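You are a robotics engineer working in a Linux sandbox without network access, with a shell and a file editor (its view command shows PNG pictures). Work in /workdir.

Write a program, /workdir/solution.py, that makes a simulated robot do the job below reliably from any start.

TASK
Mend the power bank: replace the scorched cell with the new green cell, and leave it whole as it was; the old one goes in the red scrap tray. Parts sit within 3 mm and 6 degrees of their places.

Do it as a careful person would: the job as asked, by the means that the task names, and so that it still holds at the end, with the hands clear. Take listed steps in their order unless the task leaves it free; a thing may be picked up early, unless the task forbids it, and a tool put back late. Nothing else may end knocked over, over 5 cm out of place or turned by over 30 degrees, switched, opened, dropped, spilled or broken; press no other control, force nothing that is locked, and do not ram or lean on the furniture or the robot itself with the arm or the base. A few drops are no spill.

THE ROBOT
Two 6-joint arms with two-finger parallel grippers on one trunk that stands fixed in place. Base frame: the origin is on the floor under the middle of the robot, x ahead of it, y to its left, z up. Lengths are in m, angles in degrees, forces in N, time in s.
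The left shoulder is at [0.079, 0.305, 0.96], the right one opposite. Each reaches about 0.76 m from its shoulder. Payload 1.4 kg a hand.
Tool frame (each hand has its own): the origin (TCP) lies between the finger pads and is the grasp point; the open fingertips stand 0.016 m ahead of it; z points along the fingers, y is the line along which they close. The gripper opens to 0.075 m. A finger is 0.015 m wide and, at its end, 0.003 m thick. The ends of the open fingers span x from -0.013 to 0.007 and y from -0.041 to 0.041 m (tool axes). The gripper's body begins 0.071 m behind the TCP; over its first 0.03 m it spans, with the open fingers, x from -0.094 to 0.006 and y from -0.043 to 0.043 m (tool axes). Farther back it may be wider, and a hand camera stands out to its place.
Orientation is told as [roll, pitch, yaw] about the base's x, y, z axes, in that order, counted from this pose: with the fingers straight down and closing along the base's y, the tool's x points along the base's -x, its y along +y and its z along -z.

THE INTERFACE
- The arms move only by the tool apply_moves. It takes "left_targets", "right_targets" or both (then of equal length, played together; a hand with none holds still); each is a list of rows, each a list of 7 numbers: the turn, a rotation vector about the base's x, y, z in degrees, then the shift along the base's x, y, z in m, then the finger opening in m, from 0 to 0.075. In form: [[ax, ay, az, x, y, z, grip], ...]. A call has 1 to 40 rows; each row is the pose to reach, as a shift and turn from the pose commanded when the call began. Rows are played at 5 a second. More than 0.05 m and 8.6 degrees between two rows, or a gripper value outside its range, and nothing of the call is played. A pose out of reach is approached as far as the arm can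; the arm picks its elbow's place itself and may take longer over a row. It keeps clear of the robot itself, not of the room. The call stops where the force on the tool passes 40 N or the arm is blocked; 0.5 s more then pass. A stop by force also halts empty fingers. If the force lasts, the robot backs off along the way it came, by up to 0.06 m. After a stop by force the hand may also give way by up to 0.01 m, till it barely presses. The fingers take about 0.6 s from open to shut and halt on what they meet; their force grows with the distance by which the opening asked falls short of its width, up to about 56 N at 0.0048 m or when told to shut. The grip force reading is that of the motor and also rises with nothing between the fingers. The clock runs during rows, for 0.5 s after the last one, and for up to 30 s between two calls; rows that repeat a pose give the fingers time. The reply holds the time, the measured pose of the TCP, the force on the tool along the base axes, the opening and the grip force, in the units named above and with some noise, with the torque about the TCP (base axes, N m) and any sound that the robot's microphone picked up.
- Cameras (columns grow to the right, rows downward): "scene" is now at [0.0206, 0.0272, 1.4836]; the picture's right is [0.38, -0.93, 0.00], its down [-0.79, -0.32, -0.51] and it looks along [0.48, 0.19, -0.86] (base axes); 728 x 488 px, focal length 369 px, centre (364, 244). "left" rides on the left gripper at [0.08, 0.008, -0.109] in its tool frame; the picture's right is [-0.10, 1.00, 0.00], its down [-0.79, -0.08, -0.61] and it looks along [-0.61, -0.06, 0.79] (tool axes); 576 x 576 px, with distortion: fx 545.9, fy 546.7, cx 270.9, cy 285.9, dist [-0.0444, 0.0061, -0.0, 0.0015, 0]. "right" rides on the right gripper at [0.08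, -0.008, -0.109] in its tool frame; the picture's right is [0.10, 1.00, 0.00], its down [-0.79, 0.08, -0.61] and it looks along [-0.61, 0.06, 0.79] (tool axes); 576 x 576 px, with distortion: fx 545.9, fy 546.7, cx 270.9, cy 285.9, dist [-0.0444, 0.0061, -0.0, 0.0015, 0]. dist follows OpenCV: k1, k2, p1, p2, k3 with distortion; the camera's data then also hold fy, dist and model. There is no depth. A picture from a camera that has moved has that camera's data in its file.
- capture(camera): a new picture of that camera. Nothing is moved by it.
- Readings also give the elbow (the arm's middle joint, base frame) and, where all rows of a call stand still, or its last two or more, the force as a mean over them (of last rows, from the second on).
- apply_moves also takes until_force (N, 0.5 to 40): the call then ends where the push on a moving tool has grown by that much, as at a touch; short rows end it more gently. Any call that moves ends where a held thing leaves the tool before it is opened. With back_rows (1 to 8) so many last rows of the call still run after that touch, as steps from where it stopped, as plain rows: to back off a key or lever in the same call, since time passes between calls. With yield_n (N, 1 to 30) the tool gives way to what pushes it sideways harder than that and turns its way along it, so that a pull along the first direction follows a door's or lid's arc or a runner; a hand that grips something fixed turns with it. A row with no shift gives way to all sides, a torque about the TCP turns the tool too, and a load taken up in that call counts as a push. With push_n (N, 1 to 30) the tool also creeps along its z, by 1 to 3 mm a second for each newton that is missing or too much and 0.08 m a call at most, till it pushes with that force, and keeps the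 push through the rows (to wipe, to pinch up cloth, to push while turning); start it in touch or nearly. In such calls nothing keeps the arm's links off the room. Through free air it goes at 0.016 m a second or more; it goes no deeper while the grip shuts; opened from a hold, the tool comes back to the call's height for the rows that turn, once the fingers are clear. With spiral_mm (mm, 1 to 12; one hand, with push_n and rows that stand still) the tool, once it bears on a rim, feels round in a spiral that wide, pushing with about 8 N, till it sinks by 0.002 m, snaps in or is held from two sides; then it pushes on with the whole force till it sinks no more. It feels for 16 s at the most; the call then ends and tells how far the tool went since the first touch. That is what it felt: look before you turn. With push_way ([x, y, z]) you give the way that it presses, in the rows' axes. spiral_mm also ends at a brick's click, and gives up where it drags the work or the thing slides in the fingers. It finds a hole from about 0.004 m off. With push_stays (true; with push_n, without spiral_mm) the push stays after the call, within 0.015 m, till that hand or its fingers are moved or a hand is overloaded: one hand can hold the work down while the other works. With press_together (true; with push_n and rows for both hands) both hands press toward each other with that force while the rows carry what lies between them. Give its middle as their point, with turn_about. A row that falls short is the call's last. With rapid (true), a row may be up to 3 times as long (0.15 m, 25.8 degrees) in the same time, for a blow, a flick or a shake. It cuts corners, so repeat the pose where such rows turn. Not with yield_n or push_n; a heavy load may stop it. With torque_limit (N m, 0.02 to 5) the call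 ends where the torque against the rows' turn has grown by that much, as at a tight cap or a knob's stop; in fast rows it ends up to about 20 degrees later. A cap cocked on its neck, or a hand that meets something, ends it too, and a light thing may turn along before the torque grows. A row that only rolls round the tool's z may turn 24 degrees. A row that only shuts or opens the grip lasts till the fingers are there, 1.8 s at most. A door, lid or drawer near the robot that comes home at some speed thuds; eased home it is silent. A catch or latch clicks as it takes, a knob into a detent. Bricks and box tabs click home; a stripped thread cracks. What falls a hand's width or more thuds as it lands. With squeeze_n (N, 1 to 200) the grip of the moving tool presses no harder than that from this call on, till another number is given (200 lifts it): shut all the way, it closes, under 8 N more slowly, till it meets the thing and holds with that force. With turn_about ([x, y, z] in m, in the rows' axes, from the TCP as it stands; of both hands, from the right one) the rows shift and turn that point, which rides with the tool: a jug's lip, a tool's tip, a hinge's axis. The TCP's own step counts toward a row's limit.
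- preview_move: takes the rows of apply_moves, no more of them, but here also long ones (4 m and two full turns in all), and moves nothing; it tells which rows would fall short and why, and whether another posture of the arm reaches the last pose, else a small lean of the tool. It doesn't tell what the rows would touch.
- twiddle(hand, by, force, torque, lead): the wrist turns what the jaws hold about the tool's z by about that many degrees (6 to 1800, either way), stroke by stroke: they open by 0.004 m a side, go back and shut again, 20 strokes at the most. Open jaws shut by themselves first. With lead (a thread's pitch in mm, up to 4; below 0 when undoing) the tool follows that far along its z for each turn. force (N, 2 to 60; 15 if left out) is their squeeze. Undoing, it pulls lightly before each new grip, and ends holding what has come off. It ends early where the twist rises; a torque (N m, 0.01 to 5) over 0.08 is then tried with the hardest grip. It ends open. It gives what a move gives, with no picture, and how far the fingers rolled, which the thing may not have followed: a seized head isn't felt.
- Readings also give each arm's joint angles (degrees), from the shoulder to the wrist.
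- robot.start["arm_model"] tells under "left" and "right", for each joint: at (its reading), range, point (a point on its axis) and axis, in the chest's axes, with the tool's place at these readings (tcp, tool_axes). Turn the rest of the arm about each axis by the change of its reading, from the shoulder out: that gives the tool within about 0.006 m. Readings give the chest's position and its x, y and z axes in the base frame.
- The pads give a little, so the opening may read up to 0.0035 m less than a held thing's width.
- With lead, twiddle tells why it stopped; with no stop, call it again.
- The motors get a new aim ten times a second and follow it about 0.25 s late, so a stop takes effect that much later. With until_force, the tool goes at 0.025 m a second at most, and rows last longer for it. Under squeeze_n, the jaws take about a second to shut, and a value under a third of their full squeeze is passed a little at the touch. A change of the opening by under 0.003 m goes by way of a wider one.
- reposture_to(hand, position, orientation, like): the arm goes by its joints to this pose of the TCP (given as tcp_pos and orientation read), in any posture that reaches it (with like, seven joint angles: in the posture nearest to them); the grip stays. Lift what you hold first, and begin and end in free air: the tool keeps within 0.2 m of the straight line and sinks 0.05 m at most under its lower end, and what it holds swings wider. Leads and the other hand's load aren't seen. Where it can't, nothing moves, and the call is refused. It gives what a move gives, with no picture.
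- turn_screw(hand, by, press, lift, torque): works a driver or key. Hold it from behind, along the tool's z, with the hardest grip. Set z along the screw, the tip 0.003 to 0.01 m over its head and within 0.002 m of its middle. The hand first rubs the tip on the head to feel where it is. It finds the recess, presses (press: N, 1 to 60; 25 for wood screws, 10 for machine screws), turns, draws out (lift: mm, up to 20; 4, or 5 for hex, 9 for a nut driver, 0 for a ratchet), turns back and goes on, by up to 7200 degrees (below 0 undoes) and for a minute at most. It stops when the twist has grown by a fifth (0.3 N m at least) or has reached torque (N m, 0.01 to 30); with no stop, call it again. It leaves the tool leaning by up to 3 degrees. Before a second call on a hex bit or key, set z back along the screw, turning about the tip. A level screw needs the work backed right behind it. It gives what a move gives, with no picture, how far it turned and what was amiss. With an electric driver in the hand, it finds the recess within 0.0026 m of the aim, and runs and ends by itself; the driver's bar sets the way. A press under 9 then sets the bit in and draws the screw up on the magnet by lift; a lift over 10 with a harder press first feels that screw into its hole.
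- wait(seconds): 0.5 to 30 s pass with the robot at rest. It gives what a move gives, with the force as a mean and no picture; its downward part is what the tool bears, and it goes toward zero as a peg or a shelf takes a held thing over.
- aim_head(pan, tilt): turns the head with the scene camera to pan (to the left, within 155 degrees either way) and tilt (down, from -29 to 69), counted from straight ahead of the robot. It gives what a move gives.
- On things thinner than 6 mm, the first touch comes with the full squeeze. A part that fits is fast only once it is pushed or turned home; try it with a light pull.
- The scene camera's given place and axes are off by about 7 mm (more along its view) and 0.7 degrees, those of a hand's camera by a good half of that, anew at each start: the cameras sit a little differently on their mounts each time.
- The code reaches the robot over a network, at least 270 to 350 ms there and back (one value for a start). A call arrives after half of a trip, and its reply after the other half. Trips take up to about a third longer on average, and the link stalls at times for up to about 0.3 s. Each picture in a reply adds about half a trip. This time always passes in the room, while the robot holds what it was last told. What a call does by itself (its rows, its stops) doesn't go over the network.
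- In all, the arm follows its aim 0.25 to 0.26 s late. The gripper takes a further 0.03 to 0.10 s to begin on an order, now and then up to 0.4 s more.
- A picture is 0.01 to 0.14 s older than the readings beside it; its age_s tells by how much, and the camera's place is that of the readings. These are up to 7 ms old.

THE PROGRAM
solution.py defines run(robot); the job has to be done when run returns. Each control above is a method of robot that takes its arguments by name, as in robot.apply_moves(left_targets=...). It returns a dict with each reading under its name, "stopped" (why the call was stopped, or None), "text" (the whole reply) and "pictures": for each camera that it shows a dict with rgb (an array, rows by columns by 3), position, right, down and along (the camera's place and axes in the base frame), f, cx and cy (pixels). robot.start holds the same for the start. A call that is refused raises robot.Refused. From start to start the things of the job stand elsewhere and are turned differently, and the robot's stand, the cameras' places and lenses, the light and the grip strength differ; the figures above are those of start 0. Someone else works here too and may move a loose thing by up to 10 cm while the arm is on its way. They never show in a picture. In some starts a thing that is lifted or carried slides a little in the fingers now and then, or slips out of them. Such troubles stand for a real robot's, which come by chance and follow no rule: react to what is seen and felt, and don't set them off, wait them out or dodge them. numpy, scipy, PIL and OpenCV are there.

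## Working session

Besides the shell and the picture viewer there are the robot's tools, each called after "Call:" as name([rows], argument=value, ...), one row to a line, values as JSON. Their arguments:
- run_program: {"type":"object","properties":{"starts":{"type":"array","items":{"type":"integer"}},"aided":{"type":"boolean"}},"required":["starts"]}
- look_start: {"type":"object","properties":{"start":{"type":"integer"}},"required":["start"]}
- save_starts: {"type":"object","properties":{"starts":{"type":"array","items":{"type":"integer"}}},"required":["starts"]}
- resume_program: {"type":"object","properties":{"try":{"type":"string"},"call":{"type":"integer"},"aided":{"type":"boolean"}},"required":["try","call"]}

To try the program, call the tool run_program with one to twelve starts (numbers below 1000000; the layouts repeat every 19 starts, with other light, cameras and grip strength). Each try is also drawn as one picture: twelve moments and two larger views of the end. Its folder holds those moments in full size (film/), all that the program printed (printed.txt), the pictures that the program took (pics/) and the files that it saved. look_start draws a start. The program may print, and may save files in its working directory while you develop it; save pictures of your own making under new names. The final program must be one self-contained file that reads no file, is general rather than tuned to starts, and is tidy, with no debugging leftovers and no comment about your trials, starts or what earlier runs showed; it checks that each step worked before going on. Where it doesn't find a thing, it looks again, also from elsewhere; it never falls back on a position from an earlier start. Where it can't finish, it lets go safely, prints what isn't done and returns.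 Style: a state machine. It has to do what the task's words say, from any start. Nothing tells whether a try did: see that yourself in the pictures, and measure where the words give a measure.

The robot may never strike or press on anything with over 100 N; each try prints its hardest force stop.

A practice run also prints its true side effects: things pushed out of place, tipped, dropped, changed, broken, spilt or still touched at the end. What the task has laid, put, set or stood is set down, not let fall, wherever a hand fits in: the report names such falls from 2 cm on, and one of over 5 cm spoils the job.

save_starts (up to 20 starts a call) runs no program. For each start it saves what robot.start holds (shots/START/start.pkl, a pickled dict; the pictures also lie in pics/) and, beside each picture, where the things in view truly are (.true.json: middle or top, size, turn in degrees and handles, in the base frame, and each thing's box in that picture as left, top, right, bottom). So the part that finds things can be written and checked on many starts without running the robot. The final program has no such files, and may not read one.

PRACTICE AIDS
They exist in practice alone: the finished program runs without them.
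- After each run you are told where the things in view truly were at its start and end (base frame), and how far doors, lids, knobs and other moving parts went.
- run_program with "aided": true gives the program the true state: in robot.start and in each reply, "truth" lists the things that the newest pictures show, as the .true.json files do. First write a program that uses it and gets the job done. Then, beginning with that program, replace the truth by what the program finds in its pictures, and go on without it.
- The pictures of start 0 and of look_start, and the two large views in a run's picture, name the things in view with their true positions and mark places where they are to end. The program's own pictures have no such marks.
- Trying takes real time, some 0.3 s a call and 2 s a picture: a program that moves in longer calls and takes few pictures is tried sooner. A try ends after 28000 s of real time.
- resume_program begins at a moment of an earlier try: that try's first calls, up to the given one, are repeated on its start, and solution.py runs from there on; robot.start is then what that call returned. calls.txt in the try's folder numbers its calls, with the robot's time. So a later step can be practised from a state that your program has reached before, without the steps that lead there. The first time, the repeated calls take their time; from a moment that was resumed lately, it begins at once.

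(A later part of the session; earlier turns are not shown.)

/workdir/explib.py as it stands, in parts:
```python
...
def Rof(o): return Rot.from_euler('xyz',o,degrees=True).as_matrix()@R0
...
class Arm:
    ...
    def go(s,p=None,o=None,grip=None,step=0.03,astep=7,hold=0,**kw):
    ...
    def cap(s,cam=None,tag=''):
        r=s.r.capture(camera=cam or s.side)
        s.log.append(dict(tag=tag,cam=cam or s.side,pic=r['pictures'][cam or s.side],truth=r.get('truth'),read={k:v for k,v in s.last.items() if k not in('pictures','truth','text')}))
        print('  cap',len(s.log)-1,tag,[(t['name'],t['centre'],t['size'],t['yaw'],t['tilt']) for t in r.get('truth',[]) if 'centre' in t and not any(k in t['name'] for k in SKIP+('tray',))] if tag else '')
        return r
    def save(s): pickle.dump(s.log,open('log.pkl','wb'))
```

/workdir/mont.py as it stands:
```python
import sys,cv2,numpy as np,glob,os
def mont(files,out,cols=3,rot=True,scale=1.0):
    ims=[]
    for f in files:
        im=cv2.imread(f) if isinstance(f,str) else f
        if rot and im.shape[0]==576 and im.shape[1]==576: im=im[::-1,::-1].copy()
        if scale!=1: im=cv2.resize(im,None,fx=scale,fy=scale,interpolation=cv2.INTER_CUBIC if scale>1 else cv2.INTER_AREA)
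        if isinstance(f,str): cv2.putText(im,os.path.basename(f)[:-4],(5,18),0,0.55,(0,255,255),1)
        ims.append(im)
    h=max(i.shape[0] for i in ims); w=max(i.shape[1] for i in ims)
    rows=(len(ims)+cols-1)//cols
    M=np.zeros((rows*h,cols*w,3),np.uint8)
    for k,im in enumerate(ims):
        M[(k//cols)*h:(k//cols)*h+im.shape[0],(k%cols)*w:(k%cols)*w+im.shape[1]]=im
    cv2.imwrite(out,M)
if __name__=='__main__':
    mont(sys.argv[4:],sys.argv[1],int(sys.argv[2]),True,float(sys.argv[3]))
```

Call:
resume_program(try="003_start0", call=51, aided=true)

```text
start 0: the program ran to its end; ended at 108 s after 42 calls; force stops 0; side effects: none; picture: runs/004_start0/film.png
truly, at the start (base frame, m): new green cell middle [0.456, 0.149, 0.763], turned -107.0 degrees; blue cover middle [0.467, 0.283, 0.807], turned -45.0 degrees; red scrap tray top [0.269, 0.368, 0.734], turned -45.0 degrees; red scrap tray middle [0.269, 0.368, 0.742], turned -45.0 degrees; power bank leaflet middle [0.614, 0.469, 0.863], turned -50.0 degrees; small monitor middle [0.255, 0.728, 0.775], turned -45.0 degrees; wooden monitor holder middle [0.255, 0.728, 0.739], turned -45.0 degrees
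truly, at the end (base frame, m): green cell middle [0.444, 0.305, 0.783], turned -45.0 degrees; green cell middle [0.459, 0.29, 0.783], turned -45.0 degrees; new green cell middle [0.456, 0.149, 0.763], turned -107.0 degrees; green cell middle [0.489, 0.261, 0.783], turned -45.0 degrees; orange contact bridge middle [0.467, 0.283, 0.82], turned -45.0 degrees; charging board middle [0.351, 0.369, 0.738], turned -53.0 degrees; blue cover middle [0.381, 0.197, 0.769], turned -45.0 degrees; scorched cell middle [0.474, 0.275, 0.783], turned -45.0 degrees; red scrap tray top [0.268, 0.368, 0.734], turned -45.0 degrees; white cell holder middle [0.544, 0.106, 0.739], turned -45.0 degrees; power bank leaflet middle [0.614, 0.469, 0.863], turned -50.0 degrees; red scrap tray middle [0.268, 0.368, 0.742], turned -45.0 degrees
 0.3677 0.885 ] p [0.3534, 0.3679, 0.8844] o [0.1, 0.6, -45.2] F [2.2, -0.6, -0.7] gap 0.0211 25.7 stop None []
go t 87.1 cmd [0.3536 0.3677 0.765 ] p [0.3519, 0.3685, 0.7735] o [0.5, 0.3, -45.0] F [-1.4, -0.1, 4.2] gap 0.0211 25.6 stop None []
  cap 6  
go t 88.9 cmd [0.3536 0.3677 0.735 ] p [0.3516, 0.3682, 0.7698] o [0.4, 0.4, -44.9] F [-0.9, 1.5, -0.1] gap 0.0211 26.2 stop stopped in row 2 (left hand): the force on the tool changed by as much as was asked; the commanded pose now lies on the row's line, as far along as the tool got ["stopped in row 2 (left hand): the force on the tool changed by as much as was asked; the commanded pose now lies on the row's line, as far along as the tool got"]
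  cap 7 down [('new green cell', [0.456, 0.149, 0.763], [0.018, 0.018, 0.065], -107.0, 0), ('charging board', [0.353, 0.37, 0.762], [0.108, 0.022, 0.017], -44.0, 1), ('blue cover', [0.381, 0.197, 0.769], [0.116, 0.03, 0.078], -45.0, 0)]
go t 90.6 cmd [0.3516 0.3682 0.7698] p [0.3518, 0.3674, 0.7705] o [0.1, 0.6, -45.2] F [-0.1, -0.7, 0.5] gap 0.0452 0.0 stop None []
go t 91.9 cmd [0.3536 0.3677 0.8   ] p [0.3526, 0.3673, 0.7979] o [-0.3, 0.4, -45.1] F [-2.5, 0.0, 0.1] gap 0.0452 0.1 stop None []
go t 93.1 cmd [0.3536 0.3677 0.8   ] p [0.3542, 0.3664, 0.7997] o [-0.5, 0.3, -45.2] F [-1.7, 0.1, -0.1] gap 0.0749 0.0 stop None []
  cap 8 up [('green cell', [0.444, 0.305, 0.783], [0.018, 0.018, 0.065], -45.0, 0), ('new green cell', [0.456, 0.149, 0.763], [0.018, 0.018, 0.065], -107.0, 0), ('charging board', [0.351, 0.369, 0.738], [0.108, 0.022, 0.017], -53.0, 0), ('blue cover', [0.381, 0.197, 0.769], [0.116, 0.03, 0.078], -45.0, 0)]
go t 96.3 cmd [0.3536 0.3677 0.79  ] p [0.3566, 0.3666, 0.7905] o [-0.3, -0.2, 19.5] F [2.0, 0.8, -0.7] gap 0.0749 0.0 stop None []
  cap 9  
go t 98.4 cmd [0.3536 0.3677 0.9   ] p [0.3533, 0.3649, 0.8976] o [-0.3, 0.4, 19.5] F [-1.3, 0.0, -1.0] gap 0.0749 0.1 stop None []
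go t 100.2 cmd [0.4384 0.2545 0.86  ] p [0.4379, 0.2535, 0.8594] o [-0.5, -9.7, 44.4] F [-3.9, 0.2, -0.7] gap 0.0749 0.1 stop None []
  cap 10  
go t 102.9 cmd [0.4384 0.2828 0.87  ] p [0.4388, 0.2815, 0.8707] o [0.0, 0.1, -0.1] F [-2.0, -0.6, -0.2] gap 0.0749 0.0 stop None []
  cap 11  
go t 105.6 cmd [0.4384 0.3111 0.89  ] p [0.4411, 0.311, 0.888] o [-0.3, 0.0, -44.9] F [-0.3, 0.0, -1.3] gap 0.0749 0.0 stop None []
  cap 12  
go t 107.3 cmd [0.4667 0.2828 0.86  ] p [0.4673, 0.2832, 0.8603] o [-0.9, 10.2, -45.3] F [-6.1, 0.7, -0.8] gap 0.0749 0.2 stop None []
  cap 13
```

```bash
cd /workdir && sed -e "s/('green cell[^)]*)//g" -e "s/('new green cell[^)]*)//g" runs/004_start0/printed.txt | cut -c1-250 | head -28; f=($(ls runs/004_start0/pics/*_left.png)); echo ${#f[@]}; python3 mont.py v/m.png 4 0.8 ${f[@]: -14:12}
```

```text
go t 59.8 cmd [0.3536 0.3677 0.87  ] p [0.3546, 0.3673, 0.8692] o [0.1, 0.4, -45.1] F [-2.2, 1.1, -1.2] gap 0.0398 0.0 stop None []
go t 61.4 cmd [0.3536 0.3677 0.765 ] p [0.3558, 0.3679, 0.7757] o [0.4, -0.2, -45.0] F [-5.0, 0.5, 11.8] gap 0.0215 0.0 stop None []
go t 62.7 cmd [0.3536 0.3677 0.735 ] p [0.3536, 0.3683, 0.7762] o [0.1, -0.4, -44.8] F [-1.5, -0.1, 1.0] gap 0.0215 0.1 stop stopped in row 3 (left hand): the force on the tool changed by as much as was asked; the commanded pose now lies on the row's
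  cap 0  
go t 64.8 cmd [0.3536 0.3677 0.87  ] p [0.3508, 0.3675, 0.8664] o [-0.3, 0.7, -45.0] F [-3.3, -0.7, -1.0] gap 0.0445 0.0 stop None []
go t 66.7 cmd [0.4667 0.2828 0.87  ] p [0.4665, 0.2838, 0.871] o [0.0, 0.2, -45.3] F [-4.7, 1.1, -0.8] gap 0.0445 0.0 stop None []
go t 69.5 cmd [0.4667 0.2828 0.84  ] p [0.4667, 0.2821, 0.8434] o [0.0, 0.1, -45.3] F [-0.6, 0.7, 0.7] gap 0.0445 0.1 stop None []
  cap 1  
go t 72.0 cmd [0.4667 0.2828 0.84  ] p [0.4664, 0.2828, 0.8426] o [0.1, 0.3, -45.3] F [2.1, -0.6, 1.3] gap 0.0211 25.5 stop None []
  cap 2 grip [, ('orange contact bridge', [0.467, 0.283, 0.82], [0.108, 0.022, 0.009], -45.0, 0), ('charging board', [0.467, 0.283, 0.834], [0.108, 0.022, 0.017], -45.0, 0), ('blue cover', [0.381, 0.197, 0.769], [0.116, 0.03, 0.078], -45.0, 0)]
go t 73.5 cmd [0.4667 0.2828 0.843 ] p [0.4663, 0.2828, 0.8428] o [0.1, 0.3, -45.3] F [1.7, -0.3, -0.6] gap 0.0211 25.9 stop None []
go t 74.5 cmd [0.4667 0.2828 0.846 ] p [0.4661, 0.2828, 0.8429] o [0.0, 0.4, -45.3] F [0.7, 0.7, -2.6] gap 0.0211 25.9 stop None []
go t 75.5 cmd [0.4667 0.2828 0.849 ] p [0.4659, 0.2831, 0.844] o [-0.1, 0.5, -45.3] F [-0.2, 0.9, -0.6] gap 0.0211 26.3 stop None ['heard: pop']
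go t 76.5 cmd [0.4667 0.2828 0.852 ] p [0.4656, 0.2826, 0.8475] o [-0.1, 0.5, -45.3] F [0.4, 0.3, 0.1] gap 0.0211 25.7 stop None []
go t 77.5 cmd [0.4667 0.2828 0.855 ] p [0.4652, 0.2827, 0.8505] o [-0.2, 0.7, -45.3] F [0.0, 0.9, -1.3] gap 0.0211 25.7 stop None []
go t 78.5 cmd [0.4667 0.2828 0.858 ] p [0.4649, 0.2832, 0.8535] o [-0.3, 0.7, -45.3] F [-0.3, 0.1, 0.3] gap 0.0211 25.9 stop None []
go t 79.6 cmd [0.4667 0.2828 0.861 ] p [0.4647, 0.2827, 0.856] o [-0.3, 0.7, -45.3] F [3.2, -0.1, -0.8] gap 0.0211 25.9 stop None []
  cap 3 lift [, ('orange contact bridge', [0.467, 0.283, 0.82], [0.108, 0.022, 0.009], -45.0, 0), ('charging board', [0.465, 0.283, 0.847], [0.108, 0.022, 0.017], -45.0, 1), ('blue cover', [0.381, 0.197, 0.769], [0.116, 0.03, 0.078], -45.0, 0)]
go t 81.5 cmd [0.4667 0.2828 0.885 ] p [0.4647, 0.2825, 0.8803] o [-0.3, 0.8, -45.4] F [-4.1, 0.0, -1.2] gap 0.0211 26.1 stop None []
  cap 4 lift [, ('orange contact bridge', [0.467, 0.283, 0.82], [0.108, 0.022, 0.009], -45.0, 0), ('charging board', [0.465, 0.283, 0.871], [0.108, 0.022, 0.017], -45.0, 1), ('blue cover', [0.381, 0.197, 0.769], [0.116, 0.03, 0.078], -45.0, 0)]
go t 83.0 cmd [0.4455 0.2616 0.885 ] p [0.4457, 0.2608, 0.8825] o [-0.1, 0.4, -45.4] F [5.1, -0.6, -0.9] gap 0.0211 25.9 stop None []
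  cap 5  
go t 85.2 cmd [0.3536 0.3677 0.885 ] p [0.3534, 0.3679, 0.8844] o [0.1, 0.6, -45.2] F [2.2, -0.6, -0.7] gap 0.0211 25.7 stop None []
go t 87.1 cmd [0.3536 0.3677 0.765 ] p [0.3519, 0.3685, 0.7735] o [0.5, 0.3, -45.0] F [-1.4, -0.1, 4.2] gap 0.0211 25.6 stop None []
  cap 6  
go t 88.9 cmd [0.3536 0.3677 0.735 ] p [0.3516, 0.3682, 0.7698] o [0.4, 0.4, -44.9] F [-0.9, 1.5, -0.1] gap 0.0211 26.2 stop stopped in row 2 (left hand): the force on the tool changed by as much as was asked; the commanded pose now lies on the row's
  cap 7 down [, ('charging board', [0.353, 0.37, 0.762], [0.108, 0.022, 0.017], -44.0, 1), ('blue cover', [0.381, 0.197, 0.769], [0.116, 0.03, 0.078], -45.0, 0)]
go t 90.6 cmd [0.3516 0.3682 0.7698] p [0.3518, 0.3674, 0.7705] o [0.1, 0.6, -45.2] F [-0.1, -0.7, 0.5] gap 0.0452 0.0 stop None []
15
```

View /workdir/v/m.png

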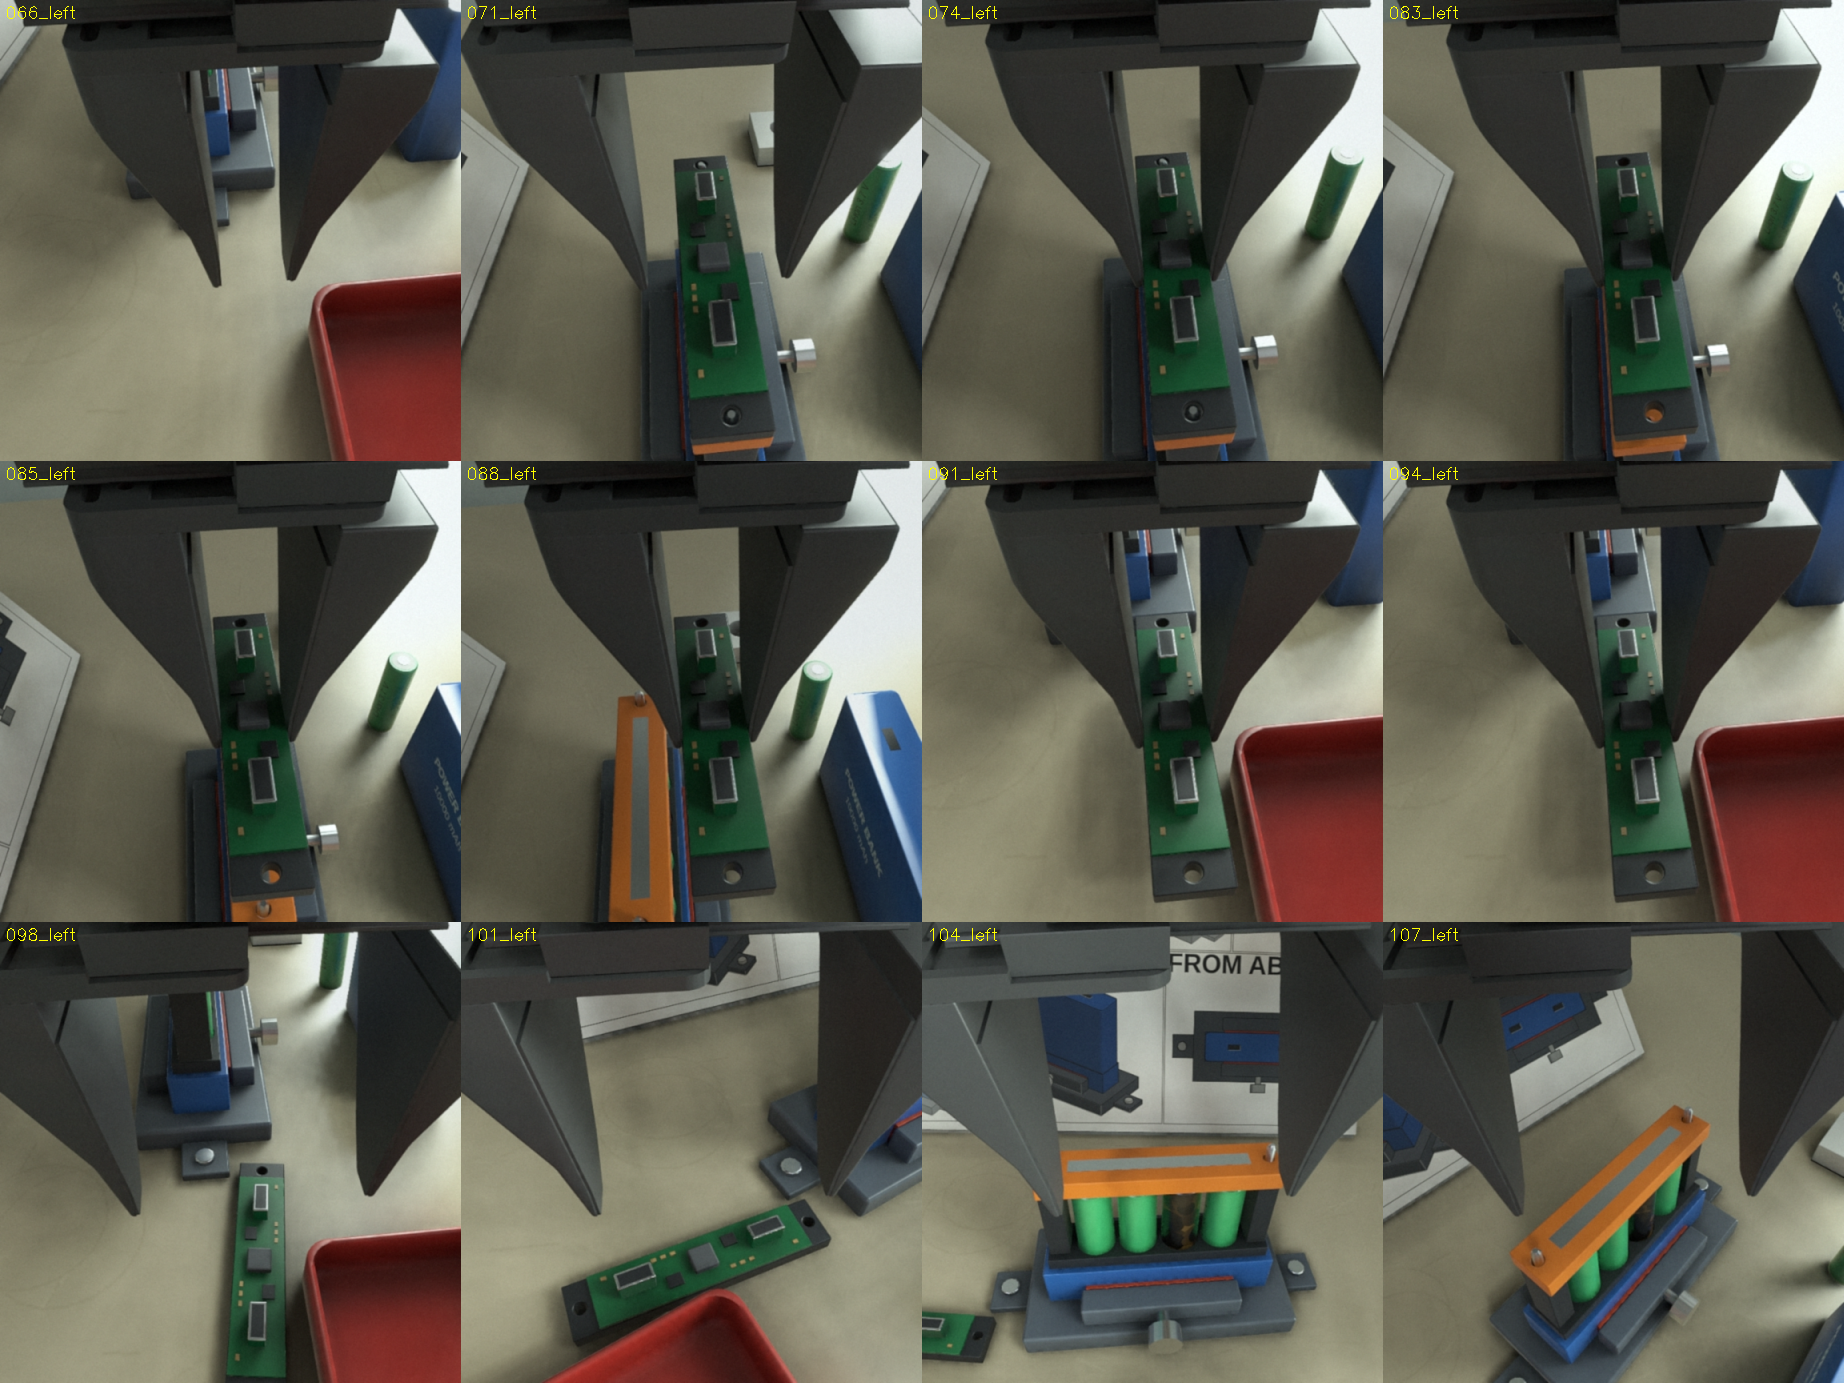

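```bash
cd /workdir && cat > solution.py <<'EOF'
import sys; sys.path.insert(0,'/workdir')
from explib import *
def run(robot):
    L=Arm(robot,'left'); Rr=Arm(robot,'right')
    c=np.array([0.4667,0.2828,0]); u=np.array([1,-1,0])/2**.5; n=np.array([1,1,0])/2**.5; z=np.array([0,0,1.])
    L.cp=c+0.86*z; L.cR=Rof([0,10,-45])
    p2=c+0.15*u+0.03*n
    L.go(c+0.86*z,[0,0,-45],grip=0.045); L.go(c+0.830*z,step=0.005,hold=3); L.cap()
    L.go(grip=0.0,squeeze_n=30); L.cap(tag='grip')
    for k in range(1,8):
        L.go(c+(0.83+0.003*k)*z)
    L.cap(tag='lift')
    L.go(c+0.875*z,step=0.01);L.cap(tag='lift')
    L.go(c+0.875*z-0.03*n);L.cap()
    L.go(p2+0.875*z); L.go(p2+0.765*z); 
    L.go(p2+0.735*z,step=0.002,until_force=3); L.cap(tag='down')
    L.go(grip=0.045); L.go(p2+0.80*z,[0,0,-45]); L.go(grip=0.075); L.cap(tag='up')
    L.go(p2+0.90*z,[0,0,-45]);
    L.go(c-0.04*n+0.86*z,[0,-10,45]); L.cap()
    L.go(c-0.02*n+0.88*z,[0,10,45]); L.cap()
    L.go(c-0.02*n-0.02*u+0.87*z,[0,0,0]); L.cap()
    L.go(c-0.04*u+0.88*z,[0,0,-45]); L.cap()
    L.go(c+0.0*u+0.86*z,[0,10,-45]); L.cap()
    s=c+0.0105*u
    L.go(s+0.86*z,[0,0,-45],grip=0.04); L.go(s+0.812*z,step=0.005,hold=3); L.cap()
    L.go(grip=0.0,squeeze_n=30); L.cap(tag='grip')
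    for k in range(1,8):
        L.go(s+(0.812+0.003*k)*z)
    L.cap(tag='lift')
    L.go(s+0.90*z,step=0.01); L.cap(tag='lift')
    t=np.array([0.269,0.368,0])
    L.go(t+0.90*z); L.go(t+0.81*z); L.go(t+0.78*z,step=0.002,until_force=3); L.cap(tag='down')
    L.go(grip=0.04); L.go(t+0.86*z,[0,0,-45]); L.go(grip=0.075); L.cap(tag='up')
    L.go(t+0.90*z)
    L.go(c-0.04*n+0.86*z,[0,-10,45]); L.cap()
    L.go(c-0.01*n+0.87*z,[0,10,45]); L.cap()
    L.go(c-0.02*n-0.02*u+0.87*z,[0,0,0]); L.cap()
    L.go(c+0.02*u+0.86*z,[0,20,-45]); L.cap()
    L.go([0.35,0.05,0.92],[0,0,0],grip=0.03)
    Rr.go([0.36,-0.15,0.90],[0,-50,90]); Rr.cap()
    L.go(grip=0.075); Rr.cap()
    L.go(o=[0,0,-90]); Rr.cap()
    L.go(grip=0.02); Rr.cap()
    L.log+=Rr.log
    L.save()
EOF
```

```text
(no output)
```

Call:
resume_program(try="004_start0", call=93, aided=true)

```text
start 0: the program ran to its end; ended at 208 s after 77 calls; force stops 0; side effects: none; picture: runs/005_start0/film.png
truly, at the start (base frame, m): new green cell middle [0.456, 0.149, 0.763], turned -107.0 degrees; blue cover middle [0.467, 0.283, 0.807], turned -45.0 degrees; red scrap tray top [0.269, 0.368, 0.734], turned -45.0 degrees; red scrap tray middle [0.269, 0.368, 0.742], turned -45.0 degrees; power bank leaflet middle [0.614, 0.469, 0.863], turned -50.0 degrees; small monitor middle [0.255, 0.728, 0.775], turned -45.0 degrees; wooden monitor holder middle [0.255, 0.728, 0.739], turned -45.0 degrees
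truly, at the end (base frame, m): green cell middle [0.445, 0.305, 0.783], turned -34.0 degrees; green cell middle [0.46, 0.29, 0.783], turned -34.0 degrees; new green cell middle [0.456, 0.149, 0.763], turned -107.0 degrees; green cell middle [0.489, 0.261, 0.783], turned -45.0 degrees; orange contact bridge middle [0.553, 0.204, 0.742], turned -45.0 degrees; charging board middle [0.351, 0.369, 0.738], turned -53.0 degrees; blue cover middle [0.381, 0.197, 0.769], turned -45.0 degrees; scorched cell middle [0.265, 0.37, 0.767], turned -46.0 degrees; red scrap tray top [0.268, 0.368, 0.734], turned -45.0 degrees; white cell holder middle [0.544, 0.106, 0.739], turned -45.0 degrees; red scrap tray middle [0.268, 0.368, 0.742], turned -45.0 degrees
0398 0.1 stop None ['stops so far: 1']
go t 177.3 cmd [0.269 0.368 0.86 ] p [0.2668, 0.3684, 0.8579] o [-0.4, 0.1, -45.4] F [-0.5, -0.3, -2.0] gap 0.0398 0.1 stop None ['stops so far: 1']
go t 178.6 cmd [0.269 0.368 0.86 ] p [0.2666, 0.3684, 0.8579] o [-0.3, 0.2, -45.1] F [0.1, -0.4, -0.7] gap 0.0749 0.0 stop None ['stops so far: 1']
  cap 17 up [('green cell', [0.445, 0.305, 0.783], [0.018, 0.018, 0.065], -34.0, 0), ('green cell', [0.46, 0.29, 0.783], [0.018, 0.018, 0.065], -34.0, 0), ('new green cell', [0.456, 0.149, 0.763], [0.018, 0.018, 0.065], -107.0, 0), ('green cell', [0.489, 0.261, 0.783], [0.018, 0.018, 0.065], -45.0, 0), ('orange contact bridge', [0.553, 0.204, 0.742], [0.108, 0.022, 0.009], -45.0, 8), ('charging board', [0.351, 0.369, 0.738], [0.108, 0.022, 0.017], -53.0, 0), ('blue cover', [0.381, 0.197, 0.769], [0.116, 0.03, 0.078], -45.0, 0), ('scorched cell', [0.265, 0.37, 0.767], [0.018, 0.018, 0.065], -46.0, 0)]
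go t 180.3 cmd [0.269 0.368 0.9  ] p [0.2672, 0.3671, 0.8977] o [-0.3, 0.2, -45.2] F [0.5, -0.1, -1.0] gap 0.0749 0.0 stop None ['stops so far: 1']
go t 183.7 cmd [0.4384 0.2545 0.86  ] p [0.437, 0.2553, 0.8615] o [-0.4, -10.1, 44.9] F [3.8, 0.2, 0.5] gap 0.0749 0.0 stop None ['stops so far: 1']
  cap 18  
go t 185.6 cmd [0.4596 0.2757 0.87  ] p [0.4573, 0.2744, 0.8713] o [-0.2, 9.8, 45.1] F [-6.0, -0.6, 0.2] gap 0.0749 0.1 stop None ['stops so far: 1']
  cap 19  
go t 188.3 cmd [0.4384 0.2828 0.87  ] p [0.4383, 0.2813, 0.8685] o [-0.2, 0.2, 0.0] F [3.8, -0.3, 0.0] gap 0.0749 0.1 stop None ['stops so far: 1']
  cap 20  
go t 191.0 cmd [0.4808 0.2687 0.86  ] p [0.4692, 0.2713, 0.8636] o [1.3, 14.5, -33.6] F [-0.2, 0.8, -0.3] gap 0.0749 0.0 stop None ['stops so far: 1']
  cap 21  
go t 194.2 cmd [0.35 0.05 0.92] p [0.3379, 0.0511, 0.9198] o [-2.3, -4.4, 10.6] F [3.3, -2.8, 0.7] gap 0.0296 0.1 stop None ['stops so far: 1']
go t 198.0 cmd [ 0.36 -0.15  0.9 ] p [0.3598, -0.151, 0.8999] o [-0.3, -49.9, 89.7] F [-1.4, -0.5, 0.5] gap 0.0749 0.0 stop None ['stops so far: 1']
  cap 0  
go t 199.9 cmd [0.35 0.05 0.92] p [0.338, 0.0515, 0.9198] o [-2.4, -4.4, 10.7] F [0.9, -0.6, 0.5] gap 0.0749 0.0 stop None ['stops so far: 1']
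  cap 1  
go t 203.9 cmd [0.35 0.05 0.92] p [0.3385, 0.053, 0.9201] o [-2.3, -4.6, -78.9] F [3.3, -2.9, 0.3] gap 0.0749 0.0 stop None ['stops so far: 1']
  cap 2  
go t 207.4 cmd [0.35 0.05 0.92] p [0.3378, 0.0529, 0.9207] o [-2.4, -4.6, -79.1] F [-0.4, 0.7, -1.0] gap 0.0199 0.1 stop None ['stops so far: 1']
  cap 3
```

```bash
cd /workdir && sed -e "s/('green cell[^)]*)//g" -e "s/('new green cell[^)]*)//g" -e "s/('blue c[^)]*)//g" -e "s/('charg[^)]*)//g" runs/005_start0/printed.txt | cut -c1-200 | grep -v "cap [0-9]* *$" | head -54; f=($(ls runs/005_start0/pics/*_left.png)); echo ${#f[@]}; python3 mont.py v/m.png 4 0.8 ${f[2]} ${f[4]} ${f[5]} ${f[8]} ${f[9]} ${f[10]} ${f[11]} ${f[12]} ${f[13]} ${f[14]} ${f[16]} ${f[18]};  python3 mont.py v/m2.png 4 0.8 ${f[@]: -4} $(ls runs/005_start0/pics/*_right.png | tail -4)
```

```text
go t 109.0 cmd [0.4667 0.2828 0.86  ] p [0.47, 0.2811, 0.8584] o [-0.1, 0.0, -45.4] F [5.4, 0.0, -0.7] gap 0.055 0.0 stop None []
go t 111.8 cmd [0.4667 0.2828 0.83  ] p [0.4695, 0.282, 0.8332] o [-0.1, -0.3, -45.4] F [0.2, -0.2, 0.9] gap 0.0452 0.1 stop None []
go t 114.3 cmd [0.4667 0.2828 0.83  ] p [0.4685, 0.2821, 0.8294] o [-0.2, -0.1, -45.5] F [-0.3, -0.1, -0.5] gap 0.0215 25.5 stop None []
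  cap 1 grip [, , , , ('orange contact bridge', [0.466, 0.283, 0.821], [0.108, 0.022, 0.009], -45.0, 0), , , ('scorched cell', [0.474, 0.275, 0.783], [0.018, 0.018, 0.065], -45.0, 0)]
go t 115.8 cmd [0.4667 0.2828 0.833 ] p [0.468, 0.2824, 0.8299] o [-0.3, 0.0, -45.5] F [0.6, 0.2, -0.9] gap 0.0215 25.8 stop None []
go t 116.8 cmd [0.4667 0.2828 0.836 ] p [0.4679, 0.2818, 0.8308] o [-0.3, 0.1, -45.5] F [-0.5, 0.3, 0.1] gap 0.0215 26.1 stop None []
go t 117.8 cmd [0.4667 0.2828 0.839 ] p [0.4674, 0.2825, 0.8337] o [-0.5, 0.2, -45.5] F [-4.1, 0.2, 0.0] gap 0.0215 25.9 stop None []
go t 118.8 cmd [0.4667 0.2828 0.842 ] p [0.4677, 0.2818, 0.8367] o [-0.5, 0.2, -45.5] F [1.1, -0.6, -0.4] gap 0.0215 26.1 stop None []
go t 119.8 cmd [0.4667 0.2828 0.845 ] p [0.4673, 0.2804, 0.8387] o [-0.5, 0.3, -45.7] F [0.2, -0.3, -2.3] gap 0.0215 26.4 stop None []
go t 120.8 cmd [0.4667 0.2828 0.848 ] p [0.4677, 0.2818, 0.8421] o [-0.5, 0.2, -45.5] F [-0.6, -0.7, -1.4] gap 0.0215 26.1 stop None []
go t 121.9 cmd [0.4667 0.2828 0.851 ] p [0.4678, 0.2826, 0.8459] o [-0.5, 0.3, -45.4] F [4.6, -1.0, -0.5] gap 0.0215 25.9 stop None []
  cap 2 lift [, , , , ('orange contact bridge', [0.466, 0.283, 0.837], [0.108, 0.022, 0.009], -45.0, 0), , , ('scorched cell', [0.474, 0.275, 0.783], [0.018, 0.018, 0.065], -45.0, 0)]
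go t 123.8 cmd [0.4667 0.2828 0.875 ] p [0.4655, 0.2824, 0.8699] o [-0.8, 0.6, -45.5] F [-2.5, 0.5, -0.4] gap 0.0211 26.0 stop None []
  cap 3 lift [, , , , ('orange contact bridge', [0.464, 0.283, 0.862], [0.108, 0.022, 0.009], -45.0, 1), , , ('scorched cell', [0.474, 0.275, 0.783], [0.018, 0.018, 0.065], -45.0, 0)]
go t 125.3 cmd [0.4455 0.2616 0.875 ] p [0.4471, 0.2616, 0.8726] o [-0.5, 0.3, -45.5] F [0.3, 0.4, 0.1] gap 0.0211 26.0 stop None []
go t 127.3 cmd [0.594  0.1979 0.875 ] p [0.5237, 0.2298, 0.8696] o [-1.2, 1.1, -45.5] F [2.0, 0.2, -0.1] gap 0.0211 26.1 stop None []
go t 129.0 cmd [0.594  0.1979 0.765 ] p [0.5295, 0.2259, 0.7788] o [0.9, -0.7, -45.8] F [-7.2, 2.2, 5.3] gap 0.0215 26.8 stop None []
go t 130.3 cmd [0.594  0.1979 0.735 ] p [0.5301, 0.2279, 0.7806] o [1.0, -0.5, -45.7] F [-0.2, -0.5, 0.0] gap 0.0215 26.9 stop stopped in row 2 (left hand): the force on the tool changed by as much as
  cap 5 down [, , , , ('orange contact bridge', [0.529, 0.227, 0.779], [0.108, 0.022, 0.009], -43.0, 58), , , ('scorched cell', [0.474, 0.275, 0.783], [0.018, 0.018, 0.065], -45.0, 0)]
go t 132.0 cmd [0.5301 0.2279 0.7806] p [0.53, 0.2277, 0.7805] o [1.0, -0.5, -45.7] F [-0.1, 0.3, 0.5] gap 0.0452 0.1 stop None []
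go t 133.2 cmd [0.594  0.1979 0.8   ] p [0.5462, 0.2214, 0.7766] o [-0.3, 1.1, -45.4] F [0.9, 0.5, -1.0] gap 0.0452 0.0 stop None []
go t 134.4 cmd [0.594  0.1979 0.8   ] p [0.5539, 0.2189, 0.7881] o [0.9, -0.9, -45.4] F [0.8, 0.4, -0.5] gap 0.0749 0.0 stop None []
  cap 6 up [, , , , ('orange contact bridge', [0.553, 0.204, 0.742], [0.108, 0.022, 0.009], -45.0, 8), , , ('scorched cell', [0.474, 0.275, 0.783], [0.018, 0.018, 0.065], -45.0, 0)]
go t 135.9 cmd [0.594  0.1979 0.9   ] p [0.5485, 0.22, 0.7977] o [0.4, -0.2, -45.4] F [-0.8, 0.7, -0.6] gap 0.0749 0.1 stop None []
go t 139.3 cmd [0.4384 0.2545 0.86  ] p [0.5022, 0.2776, 0.8068] o [-17.2, -27.2, 50.0] F [13.4, 2.1, 2.7] gap 0.0745 0.0 stop None []
go t 141.2 cmd [0.4526 0.2687 0.88  ] p [0.4848, 0.2799, 0.7995] o [-12.5, -2.5, 45.2] F [7.3, -2.1, 0.3] gap 0.0749 0.3 stop None []
go t 144.4 cmd [0.4384 0.2828 0.87  ] p [0.5233, 0.2853, 0.8116] o [-4.7, -28.3, 5.6] F [-1.8, -0.5, 0.4] gap 0.0749 0.0 stop stopped in row 7 (left hand): the arm was blocked (hand on something outsi
go t 147.5 cmd [0.4384 0.3111 0.88  ] p [0.4241, 0.3147, 0.8717] o [0.4, 3.0, -45.6] F [-1.7, 0.8, -1.4] gap 0.0749 0.1 stop None ['stops so far: 1']
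go t 149.2 cmd [0.4667 0.2828 0.86  ] p [0.4502, 0.2873, 0.8554] o [0.4, 12.8, -45.8] F [-3.8, 0.7, -0.3] gap 0.0749 0.0 stop None ['stops so far: 1']
go t 150.9 cmd [0.4741 0.2754 0.86  ] p [0.4602, 0.2784, 0.8538] o [0.8, 2.9, -45.6] F [4.9, -1.0, -0.6] gap 0.055 0.1 stop None ['stops so far: 1']
go t 154.3 cmd [0.4741 0.2754 0.812 ] p [0.4612, 0.2788, 0.8096] o [0.8, 2.7, -45.7] F [-0.2, 0.2, 0.4] gap 0.0402 0.1 stop None ['stops so far: 1']
go t 156.9 cmd [0.4741 0.2754 0.812 ] p [0.4654, 0.2818, 0.8081] o [1.9, 2.3, -45.8] F [4.7, -0.6, 0.5] gap 0.0168 27.8 stop None ['stops so far: 1']
  cap 13 grip [, , , , ('orange contact bridge', [0.553, 0.204, 0.742], [0.108, 0.022, 0.009], -45.0, 8), , , ('scorched cell', [0.474, 0.274, 0.783], [0.018, 0.018, 0.065], -46.0, 3)]
go t 158.4 cmd [0.4741 0.2754 0.815 ] p [0.4647, 0.2809, 0.8079] o [1.7, 2.5, -45.9] F [0.3, 0.5, -0.5] gap 0.0168 27.9 stop None ['stops so far: 1']
go t 159.4 cmd [0.4741 0.2754 0.818 ] p [0.4645, 0.2802, 0.8079] o [1.7, 2.5, -45.9] F [0.2, 0.6, -1.0] gap 0.0168 27.7 stop None ['stops so far: 1']
go t 160.4 cmd [0.4741 0.2754 0.821 ] p [0.4644, 0.2804, 0.8091] o [1.6, 2.6, -45.9] F [0.0, 1.6, -1.1] gap 0.0168 27.5 stop None ['stops so far: 1']
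go t 161.4 cmd [0.4741 0.2754 0.824 ] p [0.4645, 0.2804, 0.8117] o [1.5, 2.7, -45.9] F [0.1, 0.2, -2.4] gap 0.0168 27.4 stop None ['stops so far: 1']
go t 162.5 cmd [0.4741 0.2754 0.827 ] p [0.4646, 0.2805, 0.8169] o [1.5, 2.7, -45.9] F [0.1, 0.2, -1.2] gap 0.0168 27.6 stop None ['stops so far: 1']
go t 163.5 cmd [0.4741 0.2754 0.83  ] p [0.4645, 0.2807, 0.8195] o [1.4, 2.7, -45.9] F [0.5, 0.2, -1.2] gap 0.0168 27.8 stop None ['stops so far: 1']
go t 164.5 cmd [0.4741 0.2754 0.833 ] p [0.4645, 0.2807, 0.8223] o [1.4, 2.7, -45.9] F [0.7, 0.2, -1.1] gap 0.0168 27.5 stop None ['stops so far: 1']
  cap 14 lift [, , , , ('orange contact bridge', [0.553, 0.204, 0.742], [0.108, 0.022, 0.009], -45.0, 8), , , ('scorched cell', [0.473, 0.274, 0.797], [0.018, 0.018, 0.065], -46.0, 3)]
go t 167.2 cmd [0.4741 0.2754 0.9   ] p [0.4591, 0.2804, 0.8895] o [0.5, 3.6, -45.9] F [-3.9, 1.2, -1.5] gap 0.0168 27.7 stop None ['stops so far: 1']
  cap 15 lift [, , , , ('orange contact bridge', [0.553, 0.204, 0.742], [0.108, 0.022, 0.009], -45.0, 8), , , ('scorched cell', [0.467, 0.274, 0.865], [0.018, 0.018, 0.065], -46.0, 3)]
go t 170.1 cmd [0.269 0.368 0.9  ] p [0.2568, 0.3739, 0.895] o [0.9, 3.1, -45.7] F [2.0, -0.9, -0.2] gap 0.0168 27.5 stop None ['stops so far: 1']
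go t 171.5 cmd [0.269 0.368 0.81 ] p [0.2559, 0.3726, 0.8041] o [1.0, 3.0, -45.8] F [-0.3, 0.8, 0.0] gap 0.0168 27.6 stop None ['stops so far: 1']
go t 174.3 cmd [0.269 0.368 0.78 ] p [0.2563, 0.3729, 0.7916] o [1.0, 3.0, -45.6] F [0.6, -0.4, 0.6] gap 0.0168 27.1 stop stopped in row 10 (left hand): the force on the tool changed by as much as was
  cap 16 down [, , , , ('orange contact bridge', [0.553, 0.204, 0.742], [0.108, 0.022, 0.009], -45.0, 8), , , ('scorched cell', [0.265, 0.368, 0.767], [0.018, 0.018, 0.065], -46.0, 3)]
go t 175.9 cmd [0.2563 0.3729 0.7916] p [0.2564, 0.3725, 0.7916] o [1.0, 3.0, -45.6] F [0.5, 0.8, 0.4] gap 0.0398 0.1 stop None ['stops so far: 1']
go t 177.3 cmd [0.269 0.368 0.86 ] p [0.2668, 0.3684, 0.8579] o [-0.4, 0.1, -45.4] F [-0.5, -0.3, -2.0] gap 0.0398 0.1 stop None ['stops so far: 1']
go t 178.6 cmd [0.269 0.368 0.86 ] p [0.2666, 0.3684, 0.8579] o [-0.3, 0.2, -45.1] F [0.1, -0.4, -0.7] gap 0.0749 0.0 stop None ['stops so far: 1']
  cap 17 up [, , , , ('orange contact bridge', [0.553, 0.204, 0.742], [0.108, 0.022, 0.009], -45.0, 8), , , ('scorched cell', [0.265, 0.37, 0.767], [0.018, 0.018, 0.065], -46.0, 0)]
go t 180.3 cmd [0.269 0.368 0.9  ] p [0.2672, 0.3671, 0.8977] o [-0.3, 0.2, -45.2] F [0.5, -0.1, -1.0] gap 0.0749 0.0 stop None ['stops so far: 1']
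go t 183.7 cmd [0.4384 0.2545 0.86  ] p [0.437, 0.2553, 0.8615] o [-0.4, -10.1, 44.9] F [3.8, 0.2, 0.5] gap 0.0749 0.0 stop None ['stops so far: 1']
go t 185.6 cmd [0.4596 0.2757 0.87  ] p [0.4573, 0.2744, 0.8713] o [-0.2, 9.8, 45.1] F [-6.0, -0.6, 0.2] gap 0.0749 0.1 stop None ['stops so far: 1']
23
```

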